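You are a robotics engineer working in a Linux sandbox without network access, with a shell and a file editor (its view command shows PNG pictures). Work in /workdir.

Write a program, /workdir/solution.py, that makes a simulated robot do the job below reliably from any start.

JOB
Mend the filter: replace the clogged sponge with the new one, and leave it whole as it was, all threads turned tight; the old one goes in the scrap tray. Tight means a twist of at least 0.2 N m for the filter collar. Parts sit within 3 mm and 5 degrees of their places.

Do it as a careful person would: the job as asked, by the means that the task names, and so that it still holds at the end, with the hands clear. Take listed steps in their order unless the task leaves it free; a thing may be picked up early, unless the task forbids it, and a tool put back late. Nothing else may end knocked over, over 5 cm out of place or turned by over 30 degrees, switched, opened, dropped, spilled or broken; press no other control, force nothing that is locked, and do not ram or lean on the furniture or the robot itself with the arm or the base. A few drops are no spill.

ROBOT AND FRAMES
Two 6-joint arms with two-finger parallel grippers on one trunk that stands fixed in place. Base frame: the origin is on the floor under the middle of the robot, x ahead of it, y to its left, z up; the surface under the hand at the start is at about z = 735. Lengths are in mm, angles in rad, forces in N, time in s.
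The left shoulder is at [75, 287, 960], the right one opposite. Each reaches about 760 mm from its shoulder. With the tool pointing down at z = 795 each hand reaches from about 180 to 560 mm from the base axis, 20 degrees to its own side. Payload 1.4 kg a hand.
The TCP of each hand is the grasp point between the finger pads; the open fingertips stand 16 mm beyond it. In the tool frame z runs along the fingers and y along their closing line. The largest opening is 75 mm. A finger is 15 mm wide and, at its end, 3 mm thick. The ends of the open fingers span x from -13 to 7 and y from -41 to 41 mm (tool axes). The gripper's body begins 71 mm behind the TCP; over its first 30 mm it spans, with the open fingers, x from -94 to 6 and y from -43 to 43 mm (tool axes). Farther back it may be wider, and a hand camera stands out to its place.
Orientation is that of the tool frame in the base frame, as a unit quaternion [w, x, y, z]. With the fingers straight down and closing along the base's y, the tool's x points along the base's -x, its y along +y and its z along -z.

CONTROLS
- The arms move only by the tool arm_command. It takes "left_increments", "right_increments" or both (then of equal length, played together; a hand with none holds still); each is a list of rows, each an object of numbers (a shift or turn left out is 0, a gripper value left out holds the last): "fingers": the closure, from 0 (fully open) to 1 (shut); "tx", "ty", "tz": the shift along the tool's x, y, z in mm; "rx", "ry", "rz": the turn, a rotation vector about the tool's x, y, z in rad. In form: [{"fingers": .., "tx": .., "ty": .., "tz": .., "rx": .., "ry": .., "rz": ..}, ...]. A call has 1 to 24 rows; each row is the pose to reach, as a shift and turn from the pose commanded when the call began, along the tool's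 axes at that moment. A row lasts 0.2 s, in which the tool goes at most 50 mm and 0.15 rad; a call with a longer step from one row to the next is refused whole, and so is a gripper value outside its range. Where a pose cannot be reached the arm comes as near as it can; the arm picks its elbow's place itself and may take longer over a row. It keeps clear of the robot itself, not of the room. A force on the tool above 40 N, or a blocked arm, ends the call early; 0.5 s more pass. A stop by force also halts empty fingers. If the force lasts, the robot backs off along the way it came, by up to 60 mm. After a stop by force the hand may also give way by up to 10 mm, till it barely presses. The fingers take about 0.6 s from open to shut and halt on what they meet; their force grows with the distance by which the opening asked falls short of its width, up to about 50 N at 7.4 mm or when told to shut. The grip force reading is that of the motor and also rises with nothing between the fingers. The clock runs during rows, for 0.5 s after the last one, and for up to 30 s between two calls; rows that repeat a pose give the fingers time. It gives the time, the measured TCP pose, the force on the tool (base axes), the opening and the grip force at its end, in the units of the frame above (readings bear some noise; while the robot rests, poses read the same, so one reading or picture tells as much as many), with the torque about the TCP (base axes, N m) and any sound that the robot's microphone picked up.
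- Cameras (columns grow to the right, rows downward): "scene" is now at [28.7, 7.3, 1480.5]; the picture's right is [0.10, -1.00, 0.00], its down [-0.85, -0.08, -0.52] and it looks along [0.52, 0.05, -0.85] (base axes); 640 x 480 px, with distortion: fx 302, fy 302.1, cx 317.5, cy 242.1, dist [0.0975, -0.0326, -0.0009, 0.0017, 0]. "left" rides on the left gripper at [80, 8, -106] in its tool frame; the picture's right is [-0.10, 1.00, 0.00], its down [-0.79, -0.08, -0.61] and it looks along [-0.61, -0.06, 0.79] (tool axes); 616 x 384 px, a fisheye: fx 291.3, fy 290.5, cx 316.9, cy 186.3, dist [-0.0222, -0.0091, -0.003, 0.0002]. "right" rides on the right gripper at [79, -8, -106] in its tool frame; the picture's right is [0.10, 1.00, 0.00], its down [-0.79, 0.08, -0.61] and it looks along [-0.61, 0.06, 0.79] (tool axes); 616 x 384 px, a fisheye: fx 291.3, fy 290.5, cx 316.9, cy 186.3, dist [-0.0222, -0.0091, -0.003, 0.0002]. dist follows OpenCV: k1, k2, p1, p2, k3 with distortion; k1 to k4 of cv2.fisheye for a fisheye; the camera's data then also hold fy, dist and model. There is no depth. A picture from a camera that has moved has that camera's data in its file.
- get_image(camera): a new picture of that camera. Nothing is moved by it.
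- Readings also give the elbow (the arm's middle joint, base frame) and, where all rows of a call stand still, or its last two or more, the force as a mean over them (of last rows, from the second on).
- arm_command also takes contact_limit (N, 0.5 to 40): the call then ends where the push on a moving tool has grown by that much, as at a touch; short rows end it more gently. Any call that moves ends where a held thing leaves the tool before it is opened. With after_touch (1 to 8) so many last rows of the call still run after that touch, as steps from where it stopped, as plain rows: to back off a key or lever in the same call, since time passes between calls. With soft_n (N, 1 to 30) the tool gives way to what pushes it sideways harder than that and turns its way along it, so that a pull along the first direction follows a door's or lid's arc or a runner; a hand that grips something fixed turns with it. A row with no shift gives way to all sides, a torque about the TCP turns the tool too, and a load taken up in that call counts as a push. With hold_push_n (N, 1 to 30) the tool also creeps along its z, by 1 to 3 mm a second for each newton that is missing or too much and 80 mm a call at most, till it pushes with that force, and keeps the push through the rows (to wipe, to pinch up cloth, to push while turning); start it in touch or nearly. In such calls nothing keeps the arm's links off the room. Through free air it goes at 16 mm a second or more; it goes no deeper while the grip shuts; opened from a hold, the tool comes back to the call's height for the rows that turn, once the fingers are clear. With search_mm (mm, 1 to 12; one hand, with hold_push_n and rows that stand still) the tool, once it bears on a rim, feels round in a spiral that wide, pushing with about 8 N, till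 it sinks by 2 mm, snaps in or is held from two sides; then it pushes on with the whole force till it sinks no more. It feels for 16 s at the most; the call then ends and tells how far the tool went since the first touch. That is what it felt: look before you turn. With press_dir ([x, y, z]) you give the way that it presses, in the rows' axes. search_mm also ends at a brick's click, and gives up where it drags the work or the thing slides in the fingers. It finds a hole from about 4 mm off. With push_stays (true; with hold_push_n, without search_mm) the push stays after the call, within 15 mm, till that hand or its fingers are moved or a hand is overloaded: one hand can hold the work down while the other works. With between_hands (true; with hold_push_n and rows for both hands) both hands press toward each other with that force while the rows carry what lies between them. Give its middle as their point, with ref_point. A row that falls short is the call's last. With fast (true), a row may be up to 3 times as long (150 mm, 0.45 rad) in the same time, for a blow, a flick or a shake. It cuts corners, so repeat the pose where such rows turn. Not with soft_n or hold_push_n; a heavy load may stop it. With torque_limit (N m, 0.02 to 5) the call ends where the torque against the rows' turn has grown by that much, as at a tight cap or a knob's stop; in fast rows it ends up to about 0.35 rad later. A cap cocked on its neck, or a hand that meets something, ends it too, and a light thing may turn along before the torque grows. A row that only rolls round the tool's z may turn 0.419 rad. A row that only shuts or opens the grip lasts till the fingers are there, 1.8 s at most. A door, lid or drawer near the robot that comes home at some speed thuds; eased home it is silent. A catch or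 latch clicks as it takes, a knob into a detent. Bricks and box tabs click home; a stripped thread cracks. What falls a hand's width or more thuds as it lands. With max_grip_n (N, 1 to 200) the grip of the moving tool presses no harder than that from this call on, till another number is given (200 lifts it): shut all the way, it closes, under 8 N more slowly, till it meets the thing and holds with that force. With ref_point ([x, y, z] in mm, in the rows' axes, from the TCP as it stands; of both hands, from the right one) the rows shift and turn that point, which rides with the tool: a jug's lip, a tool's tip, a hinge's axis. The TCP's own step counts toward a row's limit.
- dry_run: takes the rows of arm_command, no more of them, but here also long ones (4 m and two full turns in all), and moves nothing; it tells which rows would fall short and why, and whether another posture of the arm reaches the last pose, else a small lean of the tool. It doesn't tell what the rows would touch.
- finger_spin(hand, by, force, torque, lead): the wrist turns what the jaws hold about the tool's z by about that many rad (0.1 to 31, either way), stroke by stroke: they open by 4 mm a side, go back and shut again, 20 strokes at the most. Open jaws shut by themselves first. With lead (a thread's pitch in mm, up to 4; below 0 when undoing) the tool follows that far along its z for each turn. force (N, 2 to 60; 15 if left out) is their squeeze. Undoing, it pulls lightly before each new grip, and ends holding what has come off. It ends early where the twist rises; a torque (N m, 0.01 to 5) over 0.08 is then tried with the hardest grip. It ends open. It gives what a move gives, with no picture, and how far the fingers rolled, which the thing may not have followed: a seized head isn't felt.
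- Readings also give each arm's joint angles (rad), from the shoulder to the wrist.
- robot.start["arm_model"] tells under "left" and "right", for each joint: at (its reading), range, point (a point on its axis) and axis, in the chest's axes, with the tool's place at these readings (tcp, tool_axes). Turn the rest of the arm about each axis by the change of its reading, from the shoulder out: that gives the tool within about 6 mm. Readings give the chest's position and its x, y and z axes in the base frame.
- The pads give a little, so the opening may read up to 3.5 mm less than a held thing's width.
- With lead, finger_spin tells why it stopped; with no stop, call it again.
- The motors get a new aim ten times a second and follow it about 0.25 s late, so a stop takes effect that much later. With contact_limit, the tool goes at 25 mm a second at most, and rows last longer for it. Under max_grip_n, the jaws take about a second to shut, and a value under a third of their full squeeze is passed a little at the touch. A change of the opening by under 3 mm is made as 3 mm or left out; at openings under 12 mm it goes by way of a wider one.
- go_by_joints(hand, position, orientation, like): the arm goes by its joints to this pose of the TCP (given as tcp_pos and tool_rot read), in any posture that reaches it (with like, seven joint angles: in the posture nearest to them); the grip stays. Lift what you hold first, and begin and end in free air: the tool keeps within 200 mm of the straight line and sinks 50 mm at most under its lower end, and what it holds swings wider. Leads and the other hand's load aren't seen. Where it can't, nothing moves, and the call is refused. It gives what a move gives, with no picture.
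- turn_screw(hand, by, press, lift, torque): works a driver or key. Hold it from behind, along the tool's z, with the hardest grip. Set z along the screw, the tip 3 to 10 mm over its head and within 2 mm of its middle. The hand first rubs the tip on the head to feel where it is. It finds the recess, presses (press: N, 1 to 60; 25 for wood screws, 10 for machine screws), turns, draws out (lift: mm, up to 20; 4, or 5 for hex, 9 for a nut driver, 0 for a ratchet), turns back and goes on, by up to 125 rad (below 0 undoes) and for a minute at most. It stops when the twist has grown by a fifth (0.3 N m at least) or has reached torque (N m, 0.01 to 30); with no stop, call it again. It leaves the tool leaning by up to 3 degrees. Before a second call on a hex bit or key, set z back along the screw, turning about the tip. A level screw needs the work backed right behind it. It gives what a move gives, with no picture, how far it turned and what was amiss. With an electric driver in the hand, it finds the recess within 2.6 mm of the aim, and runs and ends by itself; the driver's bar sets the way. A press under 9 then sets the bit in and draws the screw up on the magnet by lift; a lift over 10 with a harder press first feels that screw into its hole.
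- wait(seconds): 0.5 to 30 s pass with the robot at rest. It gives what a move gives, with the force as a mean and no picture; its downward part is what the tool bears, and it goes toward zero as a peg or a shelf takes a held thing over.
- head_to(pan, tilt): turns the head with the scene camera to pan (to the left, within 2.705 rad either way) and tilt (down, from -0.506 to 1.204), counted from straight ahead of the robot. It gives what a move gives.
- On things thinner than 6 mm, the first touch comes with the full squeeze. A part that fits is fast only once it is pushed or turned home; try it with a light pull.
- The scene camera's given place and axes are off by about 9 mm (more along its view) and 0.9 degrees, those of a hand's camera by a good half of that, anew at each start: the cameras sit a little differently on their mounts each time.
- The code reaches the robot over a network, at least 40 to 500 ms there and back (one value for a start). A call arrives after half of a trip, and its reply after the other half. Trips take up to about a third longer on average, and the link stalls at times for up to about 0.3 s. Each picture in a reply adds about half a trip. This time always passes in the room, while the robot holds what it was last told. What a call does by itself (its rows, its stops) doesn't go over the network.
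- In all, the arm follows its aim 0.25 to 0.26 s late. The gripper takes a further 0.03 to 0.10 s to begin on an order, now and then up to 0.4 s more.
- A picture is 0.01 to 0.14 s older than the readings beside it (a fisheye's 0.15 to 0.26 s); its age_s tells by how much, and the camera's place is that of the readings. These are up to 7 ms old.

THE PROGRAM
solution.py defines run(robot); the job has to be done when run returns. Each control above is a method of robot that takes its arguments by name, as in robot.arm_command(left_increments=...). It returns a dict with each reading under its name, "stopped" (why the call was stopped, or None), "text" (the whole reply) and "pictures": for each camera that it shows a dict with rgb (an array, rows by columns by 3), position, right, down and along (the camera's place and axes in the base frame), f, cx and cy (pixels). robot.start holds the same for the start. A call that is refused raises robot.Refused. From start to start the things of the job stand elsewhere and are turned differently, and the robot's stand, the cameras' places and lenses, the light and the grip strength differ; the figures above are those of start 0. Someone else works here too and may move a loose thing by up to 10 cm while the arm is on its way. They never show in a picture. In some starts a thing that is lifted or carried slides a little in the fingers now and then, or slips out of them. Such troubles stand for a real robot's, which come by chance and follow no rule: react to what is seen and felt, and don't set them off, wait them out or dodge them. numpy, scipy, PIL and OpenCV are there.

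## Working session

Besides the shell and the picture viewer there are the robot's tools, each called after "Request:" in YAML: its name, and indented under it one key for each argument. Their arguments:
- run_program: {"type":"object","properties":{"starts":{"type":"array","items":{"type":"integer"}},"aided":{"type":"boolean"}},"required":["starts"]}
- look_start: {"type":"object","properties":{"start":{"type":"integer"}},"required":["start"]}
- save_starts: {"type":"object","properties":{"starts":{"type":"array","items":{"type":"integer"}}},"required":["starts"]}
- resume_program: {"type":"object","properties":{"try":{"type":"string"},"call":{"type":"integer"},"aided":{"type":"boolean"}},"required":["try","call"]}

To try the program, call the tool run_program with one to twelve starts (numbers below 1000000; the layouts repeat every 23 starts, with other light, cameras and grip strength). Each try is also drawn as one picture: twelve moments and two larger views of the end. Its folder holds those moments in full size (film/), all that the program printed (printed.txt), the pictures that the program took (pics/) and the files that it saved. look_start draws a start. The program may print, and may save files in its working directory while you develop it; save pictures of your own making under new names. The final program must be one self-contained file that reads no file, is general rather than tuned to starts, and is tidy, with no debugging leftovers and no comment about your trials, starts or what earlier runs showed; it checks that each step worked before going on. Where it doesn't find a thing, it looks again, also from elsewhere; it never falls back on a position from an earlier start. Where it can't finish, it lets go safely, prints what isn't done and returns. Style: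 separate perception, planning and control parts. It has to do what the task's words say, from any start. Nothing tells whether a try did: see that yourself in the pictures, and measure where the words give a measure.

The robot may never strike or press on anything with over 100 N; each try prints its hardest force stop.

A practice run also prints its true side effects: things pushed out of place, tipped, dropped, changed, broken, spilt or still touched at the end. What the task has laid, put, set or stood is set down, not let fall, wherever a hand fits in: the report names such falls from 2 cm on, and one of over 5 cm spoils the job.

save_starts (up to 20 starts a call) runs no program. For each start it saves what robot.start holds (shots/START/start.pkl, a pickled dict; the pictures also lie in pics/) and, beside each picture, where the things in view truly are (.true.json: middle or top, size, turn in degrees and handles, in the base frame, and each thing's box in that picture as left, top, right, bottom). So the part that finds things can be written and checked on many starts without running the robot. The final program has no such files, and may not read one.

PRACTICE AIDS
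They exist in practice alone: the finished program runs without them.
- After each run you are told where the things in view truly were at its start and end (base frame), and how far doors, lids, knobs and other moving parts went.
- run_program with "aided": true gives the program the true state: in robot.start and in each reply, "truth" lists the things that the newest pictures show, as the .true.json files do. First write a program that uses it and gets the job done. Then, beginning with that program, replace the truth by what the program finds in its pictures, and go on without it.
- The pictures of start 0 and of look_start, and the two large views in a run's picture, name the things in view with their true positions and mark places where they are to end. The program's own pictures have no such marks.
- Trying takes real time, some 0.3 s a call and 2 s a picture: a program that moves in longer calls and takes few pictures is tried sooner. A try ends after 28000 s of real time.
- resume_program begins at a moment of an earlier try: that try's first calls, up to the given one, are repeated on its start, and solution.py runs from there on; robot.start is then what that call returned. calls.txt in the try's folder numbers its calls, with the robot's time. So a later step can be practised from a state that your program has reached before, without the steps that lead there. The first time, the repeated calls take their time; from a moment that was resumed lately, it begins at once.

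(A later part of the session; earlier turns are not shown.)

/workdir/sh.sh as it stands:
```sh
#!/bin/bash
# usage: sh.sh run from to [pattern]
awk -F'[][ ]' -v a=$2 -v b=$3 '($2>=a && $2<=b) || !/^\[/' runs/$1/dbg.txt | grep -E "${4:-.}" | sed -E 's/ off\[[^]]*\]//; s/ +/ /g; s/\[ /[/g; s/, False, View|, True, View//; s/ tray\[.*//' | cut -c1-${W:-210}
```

```bash
cd /workdir && W=250 ./sh.sh 024_start74 136 232 | grep -v "transfer\|inspect(" | cut -c1-250
```

```text
[137 318s] = sight(right, filter, 24.00) ok Body([250.2 -183.6 744. ]/[0.1 -0.8] m0.82 q0.81) -> [249.9 -185.3 744.1] sh[8.7 3.3] foot[246,-193,805]y-132t0
[141 328s] = settle([249.1 -188.7 820.1]/[1.3 5.6], 1.50) err [-0. 0.6 -0.2] 0.004
[142 328s] = sight(right, filter, 6.00) ok Body([249.8 -182.9 743.3]/[0.2 -1.1] m0.71 q0.76) -> [249.7 -184.6 743.5] sh[8.7 3.3] foot[246,-193,805]y-132t0
[143 330s] TEXT ['stopped in row 2 (right hand): the held thing left the tool; the commanded pose is now the measured one']
[143 330s] = clasp(right, clogged sponge) r [249. -188.5 820.2] F[1. 0.7 -0.1] T[-4 3 -7] w52.8 g4.0
[145 336s] held clogged sponge w 55.7 None rel[0.7 -0.4 174.2] true[0. 0. 65.] clogged[247,-192,809]y-134t0
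[145 336s] TROUBLE in take : the clogged sponge slipped out of the fingers
[145 336s] recover()
[147 338s] held clogged sponge w 55.7 None rel[0.9 -0.6 174.1] true[0. 0. 65.] clogged[247,-192,809]y-134t0
[148 340s] retrieve(clogged sponge)
[150 344s] = sight(right, filter, 135.00) ok Body([249.9 -188.2 744.4]/[-0.1 -0.4] m0.54 q0.69) -> [249.7 -184.6 744.2] sh[8.9 7.6] foot[247,-192,805]y-132t0
[150 344s] level clogged sponge 40.95 m0.76 q0.83 [0.5 -0.1 41. ] foot[247,-192,805]y-132t0 clogged[247,-192,809]y-134t0
[150 344s] retrieve(new sponge)
[152 347s] = sight(right, filter, 135.00) ok Body([251.3 -183.6 743.1]/[-0.2 -0.4] m0.71 q0.79) -> [249.7 -184.6 743.4] sh[7.4 7.2] foot[247,-192,805]y-132t0
[152 347s] level new sponge None m0.01 q0.16 [0.5 0.4 117.2] foot[247,-192,805]y-132t0 new[169,-448,769]y60t0
[152 347s] search(new sponge)
[154 351s] = spot(View, new sponge) False Body([142.5 -451.1 775.1]/[57.2 -1.1] m0.41 q0.35) -> None
[157 360s] = spot(View, new sponge) True Body([178.6 -447.9 743.5]/[-0.4 0.8] m0.73 q0.69) -> [178.8 -447. 744. ]/[0. 0.]
[157 360s] scrap_old_sponge()
[157 360s] inspect_tray(right)
[161 374s] tray [462.7 -159.8 744. ]/[0. 0.] 0.66
[163 382s] = sight(right, filter, 135.00) ok Body([248.7 -184.3 743. ]/[0. -0.3] m0.69 q0.80) -> [249.7 -184.6 743.3] sh[7.9 7.1] foot[247,-192,805]y-132t0
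[163 382s] take(right, clogged sponge, [-3.5 0. 36. ]/[14.2 0. ])
[165 390s] = sight(right, filter, 24.00) ok Body([250.3 -181.4 743.7]/[0.3 -0.5] m0.79 q0.79) -> [249.7 -184.6 743.7] sh[7. 4.6] foot[247,-192,805]y-132t0
[169 399s] = settle([249. -188. 820.7]/[3.2 13.8], 1.50) err [-0.3 -0.1 0.3] 0.005
[170 399s] = sight(right, filter, 6.00) ok Body([250.2 -182.1 742.9]/[0.1 -1.2] m0.74 q0.70) -> [250. -183.8 743.1] sh[7. 4.6] foot[247,-192,805]y-132t0
[171 402s] TEXT ['stopped in row 2 (right hand): the held thing left the tool; the commanded pose is now the measured one']
[171 402s] = clasp(right, clogged sponge) r [248.4 -188.6 821.2] F[-0.9 0.2 0.4] T[-6 3 -6] w55.2 g1.2
[173 407s] held clogged sponge w 55.2 q0.85 [-0.6 1.1 -1.7]/[-1.2 -2.1] rel[-0.5 -0.3 174.1] true[0. 0. 170.] clogged[247,-192,914]y-136t2
[173 407s] set_down(right, [462.7 -159.8 748. ]/[0. 0.], 45.00)
[175 412s] held clogged sponge w 55.2 q0.86 [-0. 1.1 -0.2]/[0.9 -1.9] rel[212.1 23.4 74.4] true[211. 24. 73.] clogged[458,-168,817]y166t3
[180 422s] = set_down r [456.5 -160.7 832.7] F[3.7 0.4 -1.1] T[-2 -1 1] w74.9 g0.1 foot[247,-192,805]y-132t0 new[169,-448,769]y60t0 collar[347,-292,752]y-137t0 tube[329,-69,786]y-99t0 clogged[457,-169,773]y166t0
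[181 422s] = sight(right, clogged sponge, 24.00) ok Body([460.3 -159.7 748.6]/[0.3 0.5] m0.82 q0.83) -> [462.5 -158.6 745.4] sh[7. 4.6] clogged[457,-169,773]y166t0
[183 426s] = sight(right, clogged sponge, 135.00) ok Body([462.7 -161.6 744.6]/[1.1 0.6] m0.81 q0.83) -> [462.5 -158.6 744.4] sh[6.1 7.1] clogged[457,-169,773]y166t0
[183 426s] tray [462.7 -157.3 744. ]/[0. 0.] 0.59
[183 426s] fit_new_sponge()
[186 435s] = sight(right, new sponge, 135.00) ok Body([168.4 -450.3 746.6]/[0.4 0.4] m0.69 q0.65) -> [178.8 -447. 745.7] sh[16.4 9.5] new[169,-448,769]y60t0
[186 435s] take(right, new sponge, [-3.5 0. 36. ]/[-11.4 -0. ])
[188 440s] = sight(right, new sponge, 24.00) ok Body([178.7 -446.1 744.3]/[-1.3 3.6] m0.62 q0.59) -> [178.8 -447. 744.2] sh[17.4 6.6] new[169,-448,769]y60t0
[189 441s] TEXT ["right hand out of reach, approached as far as the arm can: row 1 (row 1: the arm would meet the robot's body; short by 5.0 mm and 0.0 rad)"]
[192 448s] = settle([179.2 -443.5 780.2]/[1.4 11.3], 1.50) err [1. -0.6 0.4] 0.004
[193 448s] = sight(right, new sponge, 6.00) ok Body([178.2 -448. 742.3]/[2.4 -0.2] m0.53 q0.55) -> [179.4 -447.5 742.8] sh[17.4 6.6] new[169,-448,769]y60t0
[194 450s] TEXT ['stopped in row 2 (right hand): the held thing left the tool; the commanded pose is now the measured one']
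[194 450s] = clasp(right, new sponge) r [180.1 -443.5 781.2] F[-0.6 1.5 0. ] T[3 2 -5] w53.3 g0.7
[196 454s] held new sponge w 53.5 q0.62 [6.1 -5.3 6.6]/[-12.7 6. ] rel[-68.8 -266.3 79.1] true[-78. -270. 72.] new[169,-462,816]y40t72
[196 454s] thread_on(right, [250. -183.8 783.1]/[0. 0.], 106, 35.00)
[199 461s] = sight(right, filter, 24.00) ok Body([256. -186.3 743.3]/[0. -0.] m0.48 q0.86) -> [250. -183.8 743.5] sh[11.6 9.3] foot[247,-192,805]y-132t0
[199 461s] held new sponge w 53.3 q0.68 [-0.6 -7. -0.6]/[0.2 7.8] rel[-8.9 2.2 175.5] true[-5. 0. 160.] new[242,-192,904]y160t60
[202 469s] = settle([247.6 -184.2 904.3]/[-23.4 -3.5], 0.80) err [0.5 0.1 -1.9] 0.002
[203 469s] = sight(right, filter, 6.00) ok Body([250.8 -183.4 744.2]/[-0.2 0.7] m0.64 q0.87) -> [250.6 -182.4 744.1] sh[11.6 9.3] foot[247,-192,805]y-132t0
[203 469s] held new sponge w 53.5 q0.57 [13.8 -4.4 0. ]/[-4.5 8.6] rel[-0.1 -1.3 149.5] true[8. -1. 150.] new[255,-193,894]y98t90
[206 477s] = settle([237.4 -184.4 906. ]/[-27.4 -4.1], 0.80) err [0.2 -0.7 -0.3] 0.002
[207 477s] = sight(right, filter, 6.00) ok Body([250.5 -182.8 744.5]/[-0.9 0.1] m0.50 q0.83) -> [250. -182.5 744.5] sh[11.6 9.3] foot[247,-192,805]y-132t0
[207 477s] held new sponge w 54.0 q0.53 [0.9 -0.7 -6.6]/[-0.4 1.5] rel[0.9 -0.5 151.2] true[-3. -2. 150.] new[244,-194,894]y105t88
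[210 485s] = settle([236.1 -184.6 913.1]/[-27.8 -4.2], 0.80) err [-0.8 -0.4 0.2] 0.005
[211 485s] = sight(right, filter, 6.00) ok Body([250.3 -182.4 744.6]/[-0.1 -0.1] m0.47 q0.82) -> [250.4 -182.5 744.5] sh[11.6 9.3] foot[247,-192,805]y-132t0
[211 485s] held new sponge w 54.0 q0.55 [0.3 -1.9 -2.4]/[0. 2.4] rel[-1.1 -0.3 152. ] true[-6. -2. 157.] new[241,-194,901]y106t88
[213 489s] held new sponge w 53.5 None rel[-5.8 -0.5 126.3] true[-16. -3. 148.] new[231,-195,892]y45t113
[213 489s] = load_height(right) 101.3 r [231. -184.9 890.2] F[-1.3 -0.5 1.5] T[-2 2 -4] w53.5 g1.2 foot[247,-192,805]y-132t0 new[231,-195,892]y45t113
[215 495s] held new sponge w 53.5 None rel[-4.6 0.7 63.8] true[-41. -5. 88.] new[207,-197,832]y23t178
[215 495s] = load_height(right) 38.8 r [232.1 -183.7 827.7] F[0.3 1.3 0.9] T[-2 10 -2] w53.5 g0.5 foot[248,-192,805]y-132t0 new[207,-197,832]y23t178
[215 495s] = thread_on r [232.1 -183.7 827.7] F[0.3 1.3 0.9] T[-2 10 -2] w53.5 g0.5 foot[248,-192,805]y-132t0 new[207,-197,832]y23t178 collar[347,-292,752]y-137t0 tube[329,-69,786]y-99t0 clogged[457,-169,773]y166t0
[219 501s] = sight(right, filter, 15.00) ok Body([251.7 -182.4 743.7]/[0.6 0.1] m0.64 q0.71) -> [252.1 -182.4 743.8] sh[11.6 9.3] foot[248,-192,805]y-132t0
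[219 501s] level new sponge None m0.02 q0.18 [2.4 1.1 36.9] foot[248,-192,805]y-132t0 new[192,-203,794]y18t123
[219 501s] TROUBLE in fit_new_sponge : the new sponge doesn't show on the post
[219 501s] recover()
[220 502s] retrieve(new sponge)
[222 507s] = sight(right, filter, 135.00) ok Body([255.5 -180.9 744.3]/[0. -0.1] m0.57 q0.70) -> [252.1 -182.4 744.1] sh[8.2 8.2] foot[249,-192,805]y-132t0
[222 507s] level new sponge None m0.02 q0.13 [-0.1 -0.7 37.9] foot[249,-192,805]y-132t0 new[185,-208,792]y-2t108
[222 507s] search(new sponge)
[224 511s] = spot(View, new sponge) True Body([172.8 -209.5 779.1]/[57.1 2.4] m0.77 q0.72) -> [174.1 -210.5 774.7]/[57.1 2.4]
[224 511s] fit_new_sponge()
[227 520s] = sight(left, new sponge, 135.00) ok Body([195.4 -229.1 748.1]/[57.2 -0.2] m0.65 q0.69) -> [195.4 -229.1 748.1] sh[11.3 5.4] new[185,-208,792]y-2t108
[227 520s] rearrange(new sponge)
[227 520s] TROUBLE in rearrangement : no hand can get at the new sponge
[227 520s] recover()
[228 524s] fit_new_sponge()
[232 536s] = sight(right, new sponge, 135.00) ok Body([188. -163.5 742.6]/[56.6 0.2] m0.73 q0.63) -> [188. -163.5 742.6] sh[8.2 8.2] new[185,-208,792]y-2t107
[232 536s] rearrange(new sponge)
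[232 536s] TROUBLE in rearrangement : no hand can get at the new sponge
[232 536s] recover()
```

```bash
cd /workdir && wc -l src/*.py && cat src/a_geometry.py src/b_vision.py
```

```text
   153 src/a_geometry.py
   334 src/b_vision.py
    90 src/c_gripper.py
   252 src/d_parts.py
   422 src/e_planning.py
   285 src/f_arm.py
   345 src/g_handling.py
   459 src/h_job.py
  2340 total
"""Mends the aquarium filter: swaps its clogged sponge for the new one and puts it together again."""

import itertools
import re
from contextlib import suppress

import cv2
import numpy as np
from scipy.ndimage import gaussian_filter1d, uniform_filter1d
from scipy.spatial import ConvexHull
from scipy.spatial.distance import cdist
from scipy.spatial.transform import Rotation

# =============================================================================
# Geometry
# =============================================================================

UP = np.array([0.0, 0.0, 1.0])


def unit(v):
    v = np.asarray(v, float)
    return v / (np.linalg.norm(v, axis=-1, keepdims=True) + 1e-12)


def norm(v):
    return float(np.linalg.norm(v))


def turn(vector):
    return cv2.Rodrigues(np.array(vector, float))[0]


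def rotvec(matrix):
    return Rotation.from_matrix(matrix).as_rotvec()


def angle_between(a, b):
    return float(np.arctan2(norm(np.cross(a, b)), np.dot(a, b)))


def swing(a, b):
    """The smallest rotation that takes direction a to direction b."""
    return turn(unit(np.cross(a, b)) * angle_between(a, b))


def heading(yaw):
    return np.array([np.cos(yaw), np.sin(yaw), 0.0])


def bearing(v):
    return float(np.arctan2(v[1], v[0]))


def level(v):
    """The horizontal part of v."""
    return np.asarray(v, float) * (1, 1, 0)


def plane_grid(half_x, half_y, step):
    x, y = np.meshgrid(*(np.arange(-(half // step), half // step + 1) for half in (half_x, half_y)))
    return step * np.column_stack([x.ravel(), y.ravel(), np.zeros(x.size)])


class Pose:
    """A rigid frame: origin p, and axes as the columns of R."""

    def __init__(self, p=(0.0, 0.0, 0.0), R=None):
        self.p = np.array(p, float)
        self.R = np.eye(3) if R is None else np.array(R, float)

    @staticmethod
    def along(p, axis):
        return Pose(p, swing(UP, unit(axis)))

    @staticmethod
    def upright(p, yaw=0.0):
        return Pose(p, turn(UP * yaw))

    @property
    def axis(self):
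        return self.R[:, 2]

    @property
    def standing(self):
        return self.axis[2] > 0.9

    def __mul__(self, other):
        return Pose(self.p + self.R @ other.p, self.R @ other.R)

    def inverse(self):
        return Pose(-self.R.T @ self.p, self.R.T)

    def apply(self, points):
        return np.asarray(points, float) @ self.R.T + self.p

    def local(self, points):
        return (np.asarray(points, float) - self.p) @ self.R

    def shifted(self, offset):
        return Pose(self.p + offset, self.R)

    def raised(self, height):
        """The frame moved along its own z."""
        return self.shifted(self.axis * height)

    def turned(self, rotation, about):
        return Pose(about + rotation @ (self.p - about), rotation @ self.R)

    def laid_on(self, other):
        """The frame moved onto another one's origin and z axis, with as little spin as can be."""
        return Pose(other.p, swing(self.axis, other.axis) @ self.R)

    def toward(self, other, share):
        return Pose(self.p + share * (other.p - self.p), self.R @ turn(share * rotvec(self.R.T @ other.R)))

    def gap(self, other):
        """Distance (mm) and angle (rad) to another pose."""
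        return norm(other.p - self.p), norm(rotvec(self.R.T @ other.R))


def box_distance(local, half):
    """Distance from points to a box round the origin; below zero inside it."""
    out = np.abs(local) - half
    return np.linalg.norm(np.maximum(out, 0), axis=1) + np.minimum(out.max(axis=1), 0)


class Box:
    """A solid that can hide things from a camera and be in an arm's way."""

    def __init__(self, pose, half):
        self.pose, self.half = pose, np.array(half, float)

    def hits(self, origin, rays):
        start, local = self.pose.local(origin), rays @ self.pose.R + 1e-9
        ends = np.array([(side * self.half - start) / local for side in (-1, 1)])
        enter, leave = ends.min(axis=0).max(axis=1), ends.max(axis=0).min(axis=1)
        return np.where((enter <= leave) & (enter > 0), enter, np.inf), None

    def distance(self, points):
        return box_distance(self.pose.local(points), self.half)


class Spheres:
    """Spheres (x, y, z, radius) that can hide things from a camera."""

    def __init__(self, spheres):
        self.centres, self.radii = spheres[:, :3], spheres[:, 3]

    def hits(self, origin, rays):
        along = rays @ (self.centres - origin).T
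        aside = ((self.centres - origin) ** 2).sum(axis=1) - along ** 2
        return np.where((aside < self.radii ** 2) & (along > 0), along, np.inf).min(axis=1), None


# =============================================================================
# Perception: pictures, colours and outline fitting
# =============================================================================

# Mean and spread of (red/green, blue/green, brightness) in logs, after balancing on the work board.
COLOURS = {
    "board": ((0.18, -0.32, -0.05), (0.04, 0.07, 0.25)),
    "green": ((-0.70, -0.45, -0.55), (0.30, 0.20, 0.45)),
    "blue": ((-0.56, 0.37, -0.45), (0.28, 0.15, 0.50)),
    "brown": ((0.19, -0.45, -0.85), (0.07, 0.14, 0.35)),
    "dark": ((0.02, -0.03, -1.05), (0.08, 0.10, 0.45)),
    "pale": ((-0.02, -0.09, -0.08), (0.055, 0.065, 0.35)),
}
CLUTTER = 0.04  # likelihood of a pixel being none of these
PROBE_DEPTH = 4.5  # colours are compared this far inside and outside an outline


class View:
    """A picture with its camera: projection both ways and per-pixel colour classes."""

    def __init__(self, picture, pose=None, gripper=None):
        self.rgb = np.asarray(picture["rgb"]).astype(np.float32)
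        self.height, self.width = self.rgb.shape[:2]
        self.focal = np.array([picture["f"], picture.get("fy", picture["f"])], float)
        self.centre = np.array([picture["cx"], picture["cy"]], float)
        self.dist = np.asarray(picture.get("dist", np.zeros(5)), float)
        self.fisheye = picture.get("model") == "fisheye"
        axes = np.column_stack([picture["right"], picture["down"], picture["along"]])
        self.pose = pose or Pose(picture["position"], axes)
        self.gripper = gripper
        self._balance()
        self._shares = self._clear = None

    def _balance(self):
        logs = np.log(cv2.GaussianBlur(self.rgb, (0, 0), 0.7) + 8.0)
        tone = np.dstack([logs[..., 0] - logs[..., 1], logs[..., 2] - logs[..., 1], logs[..., 1]])
        sample = tone[::3, ::3].reshape(-1, 3)
        board = np.array([0.19, -0.33, np.log(140.0)])
        for _ in range(6):
            near = (np.abs(sample - board) < (0.08, 0.09, 0.6)).all(axis=1)
            if near.sum() < 150:
                break
            board = np.median(sample[near], axis=0)
        self.tone = (tone - board + (0.18, -0.32, 0.0)).astype(np.float32)
        self.colour = (self.rgb / np.exp(board[2])).astype(np.float32)

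    def share(self, name):
        """Per pixel, the probability that it shows this colour."""
        if self._shares is None:
            likely = {key: np.exp(-0.5 * (((self.tone - np.float32(mean)) / np.float32(spread)) ** 2).sum(axis=2))
                      for key, (mean, spread) in COLOURS.items()}
            total = sum(likely.values()) + CLUTTER
            self._shares = {key: (value / total).astype(np.float32) for key, value in likely.items()}
        return self._shares[name]

    def clear(self):
        """Per pixel, 1 where it shows the room and 0 on the gripper or the lens's border."""
        if self._clear is None:
            grid = np.stack(np.meshgrid(np.arange(1.5, self.width, 4), np.arange(1.5, self.height, 4)), axis=-1)
            free = self.shows(grid, 0.0)
            if self.gripper:
                free &= np.isinf(self.gripper.hits(self.pose.p, self.rays(grid.reshape(-1, 2)))[0]).reshape(free.shape)
            self._clear = cv2.resize(free.astype(np.float32), (self.width, self.height))
        return self._clear

    def _bend(self, theta):
        k, t2 = self.dist, theta ** 2
        return theta * (1 + t2 * (k[0] + t2 * (k[1] + t2 * (k[2] + t2 * k[3]))))

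    def _distort(self, xy):
        k1, k2, p1, p2, k3 = self.dist
        x, y = xy[..., 0], xy[..., 1]
        r2 = np.minimum(x * x + y * y, 3.0)
        gain = 1 + r2 * (k1 + r2 * (k2 + r2 * k3))
        return np.stack([x * gain + 2 * p1 * x * y + p2 * (r2 + 2 * x * x),
                         y * gain + p1 * (r2 + 2 * y * y) + 2 * p2 * x * y], axis=-1)

    def project(self, points):
        local = self.pose.local(points)
        if self.fisheye:
            radial = np.hypot(local[..., 0], local[..., 1]) + 1e-9
            theta = np.minimum(np.arctan2(radial, local[..., 2]), 1.5)
            flat = local[..., :2] * (self._bend(theta) / radial)[..., None]
        else:
            flat = self._distort(local[..., :2] / np.maximum(local[..., 2:], 1.0))
        return flat * self.focal + self.centre

    def rays(self, pixels):
        flat = (np.asarray(pixels, float) - self.centre) / self.focal
        if self.fisheye:
            bent = np.linalg.norm(flat, axis=-1) + 1e-9
            theta = bent.copy()
            for _ in range(6):
                theta = np.minimum(theta + bent - self._bend(theta), 1.5)
            local = np.concatenate([flat * (np.sin(theta) / bent)[..., None], np.cos(theta)[..., None]], axis=-1)
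        else:
            xy = flat.copy()
            for _ in range(8):
                xy += flat - self._distort(xy)
            local = unit(np.concatenate([xy, np.ones_like(xy[..., :1])], axis=-1))
        return local @ self.pose.R.T

    def open_to(self, points, solids):
        """For each point, whether none of the solids stands before it."""
        depth = np.linalg.norm(points - self.pose.p, axis=1)
        return np.all([depth > 0] + [solid.hits(self.pose.p, unit(points - self.pose.p))[0] > depth
                                     for solid in solids], axis=0)

    def shows(self, pixels, margin=4.0):
        pixels = np.asarray(pixels)
        inside = ((pixels > margin) & (pixels < (self.width - 1 - margin, self.height - 1 - margin))).all(axis=-1)
        if self.fisheye:
            inside &= np.linalg.norm(pixels - self.centre, axis=-1) < 292 - margin
        return inside

    @staticmethod
    def sample(image, pixels):
        """The image at a table of pixels; zero outside it."""
        pixels = np.clip(pixels, -9, 9999).astype(np.float32)
        return np.concatenate([cv2.remap(image, part[..., 0], part[..., 1], cv2.INTER_LINEAR)
                               for part in np.array_split(pixels, len(pixels) // 30000 + 1)])


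class Edges:
    """Edge evidence along the outward normals of a predicted outline.

    An edge counts for more if it has the expected colour inside; one of no known colour counts by its contrast.
    """

    STEP = 0.5

    def __init__(self, view, pixels, normals, colours, reach):
        self.pixels, self.normals = pixels, normals
        pad = 8
        count = int(reach / self.STEP) + pad
        offsets = np.arange(-count, count + 1) * self.STEP
        lines = pixels[:, None] + normals[:, None] * offsets[None, :, None]
        tangents = normals[:, None, ::-1] * (1, -1)
        profile = sum(view.sample(view.colour, lines + shift * tangents) for shift in (-1.2, 0, 1.2)) / 3
        slope = gaussian_filter1d(profile, 1.3, axis=1, order=1) / self.STEP
        level = uniform_filter1d(profile.mean(axis=2), 11, axis=1) + 0.3
        grey = slope.mean(axis=2, keepdims=True)
        strength = np.sqrt(grey[..., 0] ** 2 + 2.0 * ((slope - grey) ** 2).sum(axis=2)) / level
        own = np.zeros(strength.shape, np.float32)
        for name in set(colours) & set(COLOURS):
            rows = colours == name
            own[rows] = view.sample(view.share(name), lines[rows])
        own = uniform_filter1d(own, 5, axis=1)
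        inner, outer = np.roll(own, 5, axis=1), np.roll(own, -5, axis=1)
        inner[~np.isin(colours, list(COLOURS))] = 0.6
        before, after = np.roll(strength, 1, axis=1), np.roll(strength, -1, axis=1)
        peak = (strength >= before) & (strength > after)
        contrast = strength ** 2 / (strength ** 2 + 0.035 ** 2)
        weight = peak * contrast * (0.1 + 0.9 * inner) * (1.0 - 0.9 * outer)
        shift = 0.5 * (before - after) / np.minimum(before - 2 * strength + after, -1e-9)
        weight[:, :pad] = weight[:, -pad:] = 0
        best = np.argsort(-weight, axis=1)[:, :6]
        self.weight = np.take_along_axis(weight, best, axis=1)
        self.offset = offsets[best] + self.STEP * np.clip(np.take_along_axis(shift, best, axis=1), -1, 1)

    def match(self, pixels, blur):
        """For the outline moved to these pixels: the way to its edges, and the belief in each."""
        at = ((pixels - self.pixels) * self.normals).sum(axis=-1)
        miss = self.offset - at[..., None]
        near = self.weight * np.exp(-0.5 * (miss / blur) ** 2)
        total = near.sum(axis=-1)
        return (near * miss).sum(axis=-1) / (total + 1e-9), total / (total + 0.12)


def cylinder_hits(origin, rays, radius, low, high):
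    """Distance along each ray to an upright cylinder round the z axis (inf for a miss)."""
    a = rays[:, 0] ** 2 + rays[:, 1] ** 2 + 1e-12
    b = rays[:, 0] * origin[0] + rays[:, 1] * origin[1]
    root = b * b - a * (origin[0] ** 2 + origin[1] ** 2 - radius ** 2)
    half = np.sqrt(np.maximum(root, 0))
    rise = np.where(np.abs(rays[:, 2]) < 1e-9, 1e-9, rays[:, 2])
    t0, t1 = (low - origin[2]) / rise, (high - origin[2]) / rise
    enter = np.maximum((-b - half) / a, np.minimum(t0, t1))
    leave = np.minimum((-b + half) / a, np.maximum(t0, t1))
    return np.where((root > 0) & (enter <= leave) & (enter > 0), enter, np.inf)


class Body:
    """A stack of cylinders (radius, bottom, top, colour) on one axis, at a pose; it may be squashed along its y."""

    def __init__(self, shape, pose, squash=1.0):
        self.shape, self.pose = list(shape), pose
        self.scale = np.array([1.0, squash, 1.0])
        self.match = 0.0  # how well its colours were found in a picture
        self.quality = 0.0  # how much of its outline was
        self.seen_height = 0.0  # the mean height of that outline

    @property
    def radius(self):
        return max(radius for radius, _, _, _ in self.shape)

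    @property
    def height(self):
        return max(high for _, _, high, _ in self.shape)

    @property
    def middle(self):
        return self.pose.apply(UP * self.height / 2)

    def distance(self, points):
        local = self.pose.local(points)
        radial = np.hypot(local[:, 0], local[:, 1])
        return np.min([box_distance(np.column_stack([radial, local[:, 2] - (low + high) / 2]), (radius, (high - low) / 2))
                       for radius, low, high, _ in self.shape], axis=0)

    def hits(self, origin, rays):
        """Distance to the body along each ray, and the index of the cylinder that is met."""
        start, local = self.pose.local(origin) / self.scale, rays @ self.pose.R / self.scale
        depths = np.array([cylinder_hits(start, local, r, low, high) for r, low, high, _ in self.shape])
        return depths.min(axis=0), depths.argmin(axis=0)

    def _contours(self, eye, spacing):
        """Rims and flanks as seen from eye: points, tangents, points inside and cylinder indices."""
        found = []
        for index, (radius, low, high, _) in enumerate(self.shape):
            angles = np.linspace(0, 2 * np.pi, max(12, int(2 * np.pi * radius / spacing)), endpoint=False)
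            ring = np.column_stack([np.cos(angles), np.sin(angles), 0 * angles])
            facing = (ring[:, :2] * (eye[:2] - radius * ring[:, :2])).sum(axis=1) > 0
            for level, open_face in ((low, eye[2] < low), (high, eye[2] > high)):
                rim = ring[facing != open_face] if high - low > 0.5 else ring[int(level == low)::2]
                points = rim * radius + UP * level
                found.append((points, np.cross(UP, rim), 0.9 * rim * radius + UP * (0.9 * level + 0.05 * (low + high)),
                              np.full(len(rim), index)))
            distance = np.hypot(eye[0], eye[1])
            if distance > 1.1 * radius and high - low > spacing:
                levels = np.arange(low + spacing / 2, high, spacing)[:, None] * UP
                for side in (-1, 1):
                    flank = radius * heading(np.arctan2(eye[1], eye[0]) + side * np.arccos(radius / distance))
                    found.append((levels + flank, 0 * levels + UP, levels + 0.9 * flank, np.full(len(levels), index)))
        return [np.concatenate(column) for column in zip(*found)]

    def outline(self, view, others=(), masked=True):
        """Visible colour borders: points in the body's frame, their image normals and inner colours."""
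        eye = self.pose.local(view.pose.p)
        *vectors, index = self._contours(eye / self.scale, max(1.5, norm(eye) / 110))
        points, tangents, inside = np.array(vectors) * self.scale
        pixels = view.project(self.pose.apply(points))
        normals = unit(view.project(self.pose.apply(points + 0.1 * tangents)) - pixels)[:, ::-1] * (1, -1)
        normals *= np.sign(((pixels - view.project(self.pose.apply(inside))) * normals).sum(axis=1))[:, None]
        colours = np.array([part[3] for part in self.shape])
        depth = np.linalg.norm(points - eye, axis=1)
        inner_rays, outer_rays = view.rays(pixels - 1.5 * normals), view.rays(pixels + 1.5 * normals)
        inner_depth, inner = self.hits(view.pose.p, inner_rays)
        outer_depth, outer = self.hits(view.pose.p, outer_rays)
        keep = view.shows(pixels) & np.isfinite(inner_depth) & (inner == index)
        keep &= np.isinf(outer_depth) | ((colours[outer] != colours[index]) & (outer_depth > depth - 4))
        gripper = view.gripper if masked else None
        for other in list(others) + ([gripper] if gripper else []):
            for rays in (inner_rays, outer_rays):
                keep &= other.hits(view.pose.p, rays)[0] > depth
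        if gripper:
            keep &= (colours[index] != "dark") | np.isinf(gripper.hits(view.pose.p, outer_rays)[0])
        return points[keep], normals[keep], colours[index][keep]

    def seek(self, view, shifts, others=()):
        """Move the body by the one of these shifts that puts it best on its colours in the picture."""
        points, normals, colours = self.outline(view, masked=False)
        self.match = 0.0
        if len(points) < 12 or not len(shifts):
            return self
        thinned = slice(None, None, len(points) // 90 + 1)
        points, normals, colours = self.pose.apply(points[thinned]), normals[thinned], colours[thinned]
        pixels = view.project(points)
        outward = PROBE_DEPTH * unit(view.rays(pixels + normals) - view.rays(pixels))

        def own_colour(probes, rows):
            found = np.zeros(probes.shape[:2])
            for name in set(colours[rows]):
                columns = colours[rows] == name
                found[:, columns] = view.sample(view.share(name), probes[:, columns])
            return found

        few = slice(None, None, 6)
        rough = view.project((points - outward)[few] + shifts[:, None])
        shifts = shifts[np.argsort(-(own_colour(rough, few) * view.sample(view.clear(), rough)).sum(axis=1))[:900]]
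        inner, outer = (view.project(points + side * outward + shifts[:, None]) for side in (-1, 1))
        shown = view.sample(view.clear(), inner) * view.open_to(
            (points - outward + shifts[:, None]).reshape(-1, 3), others).reshape(inner.shape[:2])
        evidence = own_colour(inner, slice(None)) * (1 - 0.9 * own_colour(outer, slice(None)))
        score = (shown * evidence).sum(axis=1) / np.maximum(shown.sum(axis=1), 0.6 * len(points))
        self.pose, self.match = self.pose.shifted(shifts[score.argmax()]), float(score.max())
        return self

    def snap(self, view, shifts):
        """Move the body by the one of these shifts that puts most of its outline on edges of any colour."""
        points, normals, _ = self.outline(view)
        self.match = 0.0
        if len(points) < 12:
            return self
        thinned = slice(None, None, len(points) // 150 + 1)
        pixels = view.project(self.pose.apply(points[thinned]) + shifts[:, None])
        inner, outer = (view.sample(view.colour, pixels + side * normals[thinned]) for side in (-2.0, 2.0))
        step = ((inner - outer) ** 2).sum(axis=2) / ((inner + outer).mean(axis=2) + 0.3) ** 2
        score = (step / (step + 0.1 ** 2)).mean(axis=1)
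        self.pose, self.match = self.pose.shifted(shifts[score.argmax()]), float(score.max())
        return self

    def fit(self, view, slack, lean, others=()):
        """Move the body onto its outline in the picture.

        slack (mm) and lean (rad) tell how well its place and its axis are known beforehand.
        """
        prior = self.pose
        middle = UP * np.mean([part[2] for part in self.shape])
        scale = view.focal[0] / norm(prior.apply(middle) - view.pose.p)
        reach = float(np.clip(2.0 * slack * scale, 5, 40))
        stiffness = np.diag([slack ** -2] * 3 + [lean ** -2] * 2)
        for blurs in ((reach / 2, reach / 3, reach / 4.5, 2.0), (2.0, 1.5, 1.2), (1.2, 1.0, 0.8)):
            points, normals, colours = self.outline(view, others)
            if len(points) < 12:
                self.quality = 0.0
                return self
            edges = Edges(view, view.project(self.pose.apply(points)), normals, colours, 2 * blurs[0] + 2)
            for blur in np.repeat(blurs, 3):
                placed, pivot = self.pose.apply(points), self.pose.apply(middle)
                pixels = view.project(placed)
                miss, belief = edges.match(pixels, blur)
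                pull = np.column_stack([((view.project(placed + 0.1 * e) - pixels) * normals).sum(axis=1) / 0.1
                                        for e in np.eye(3)])
                tilts = self.pose.R[:, :2]
                jacobian = np.hstack([pull, np.cross(placed - pivot, pull) @ tilts])
                weighted = jacobian.T * belief / max(blur, 1.5) ** 2
                off = np.r_[pivot - prior.apply(middle), np.cross(prior.axis, self.pose.axis) @ tilts]
                step = np.linalg.solve(weighted @ jacobian + stiffness, weighted @ miss - stiffness @ off)
                self.pose = self.pose.turned(turn(tilts @ step[3:]), pivot).shifted(step[:3])
        self.quality, self.seen_height = float(np.sum(belief) / max(len(points), 30)), float(points[:, 2].mean())
        return self
```

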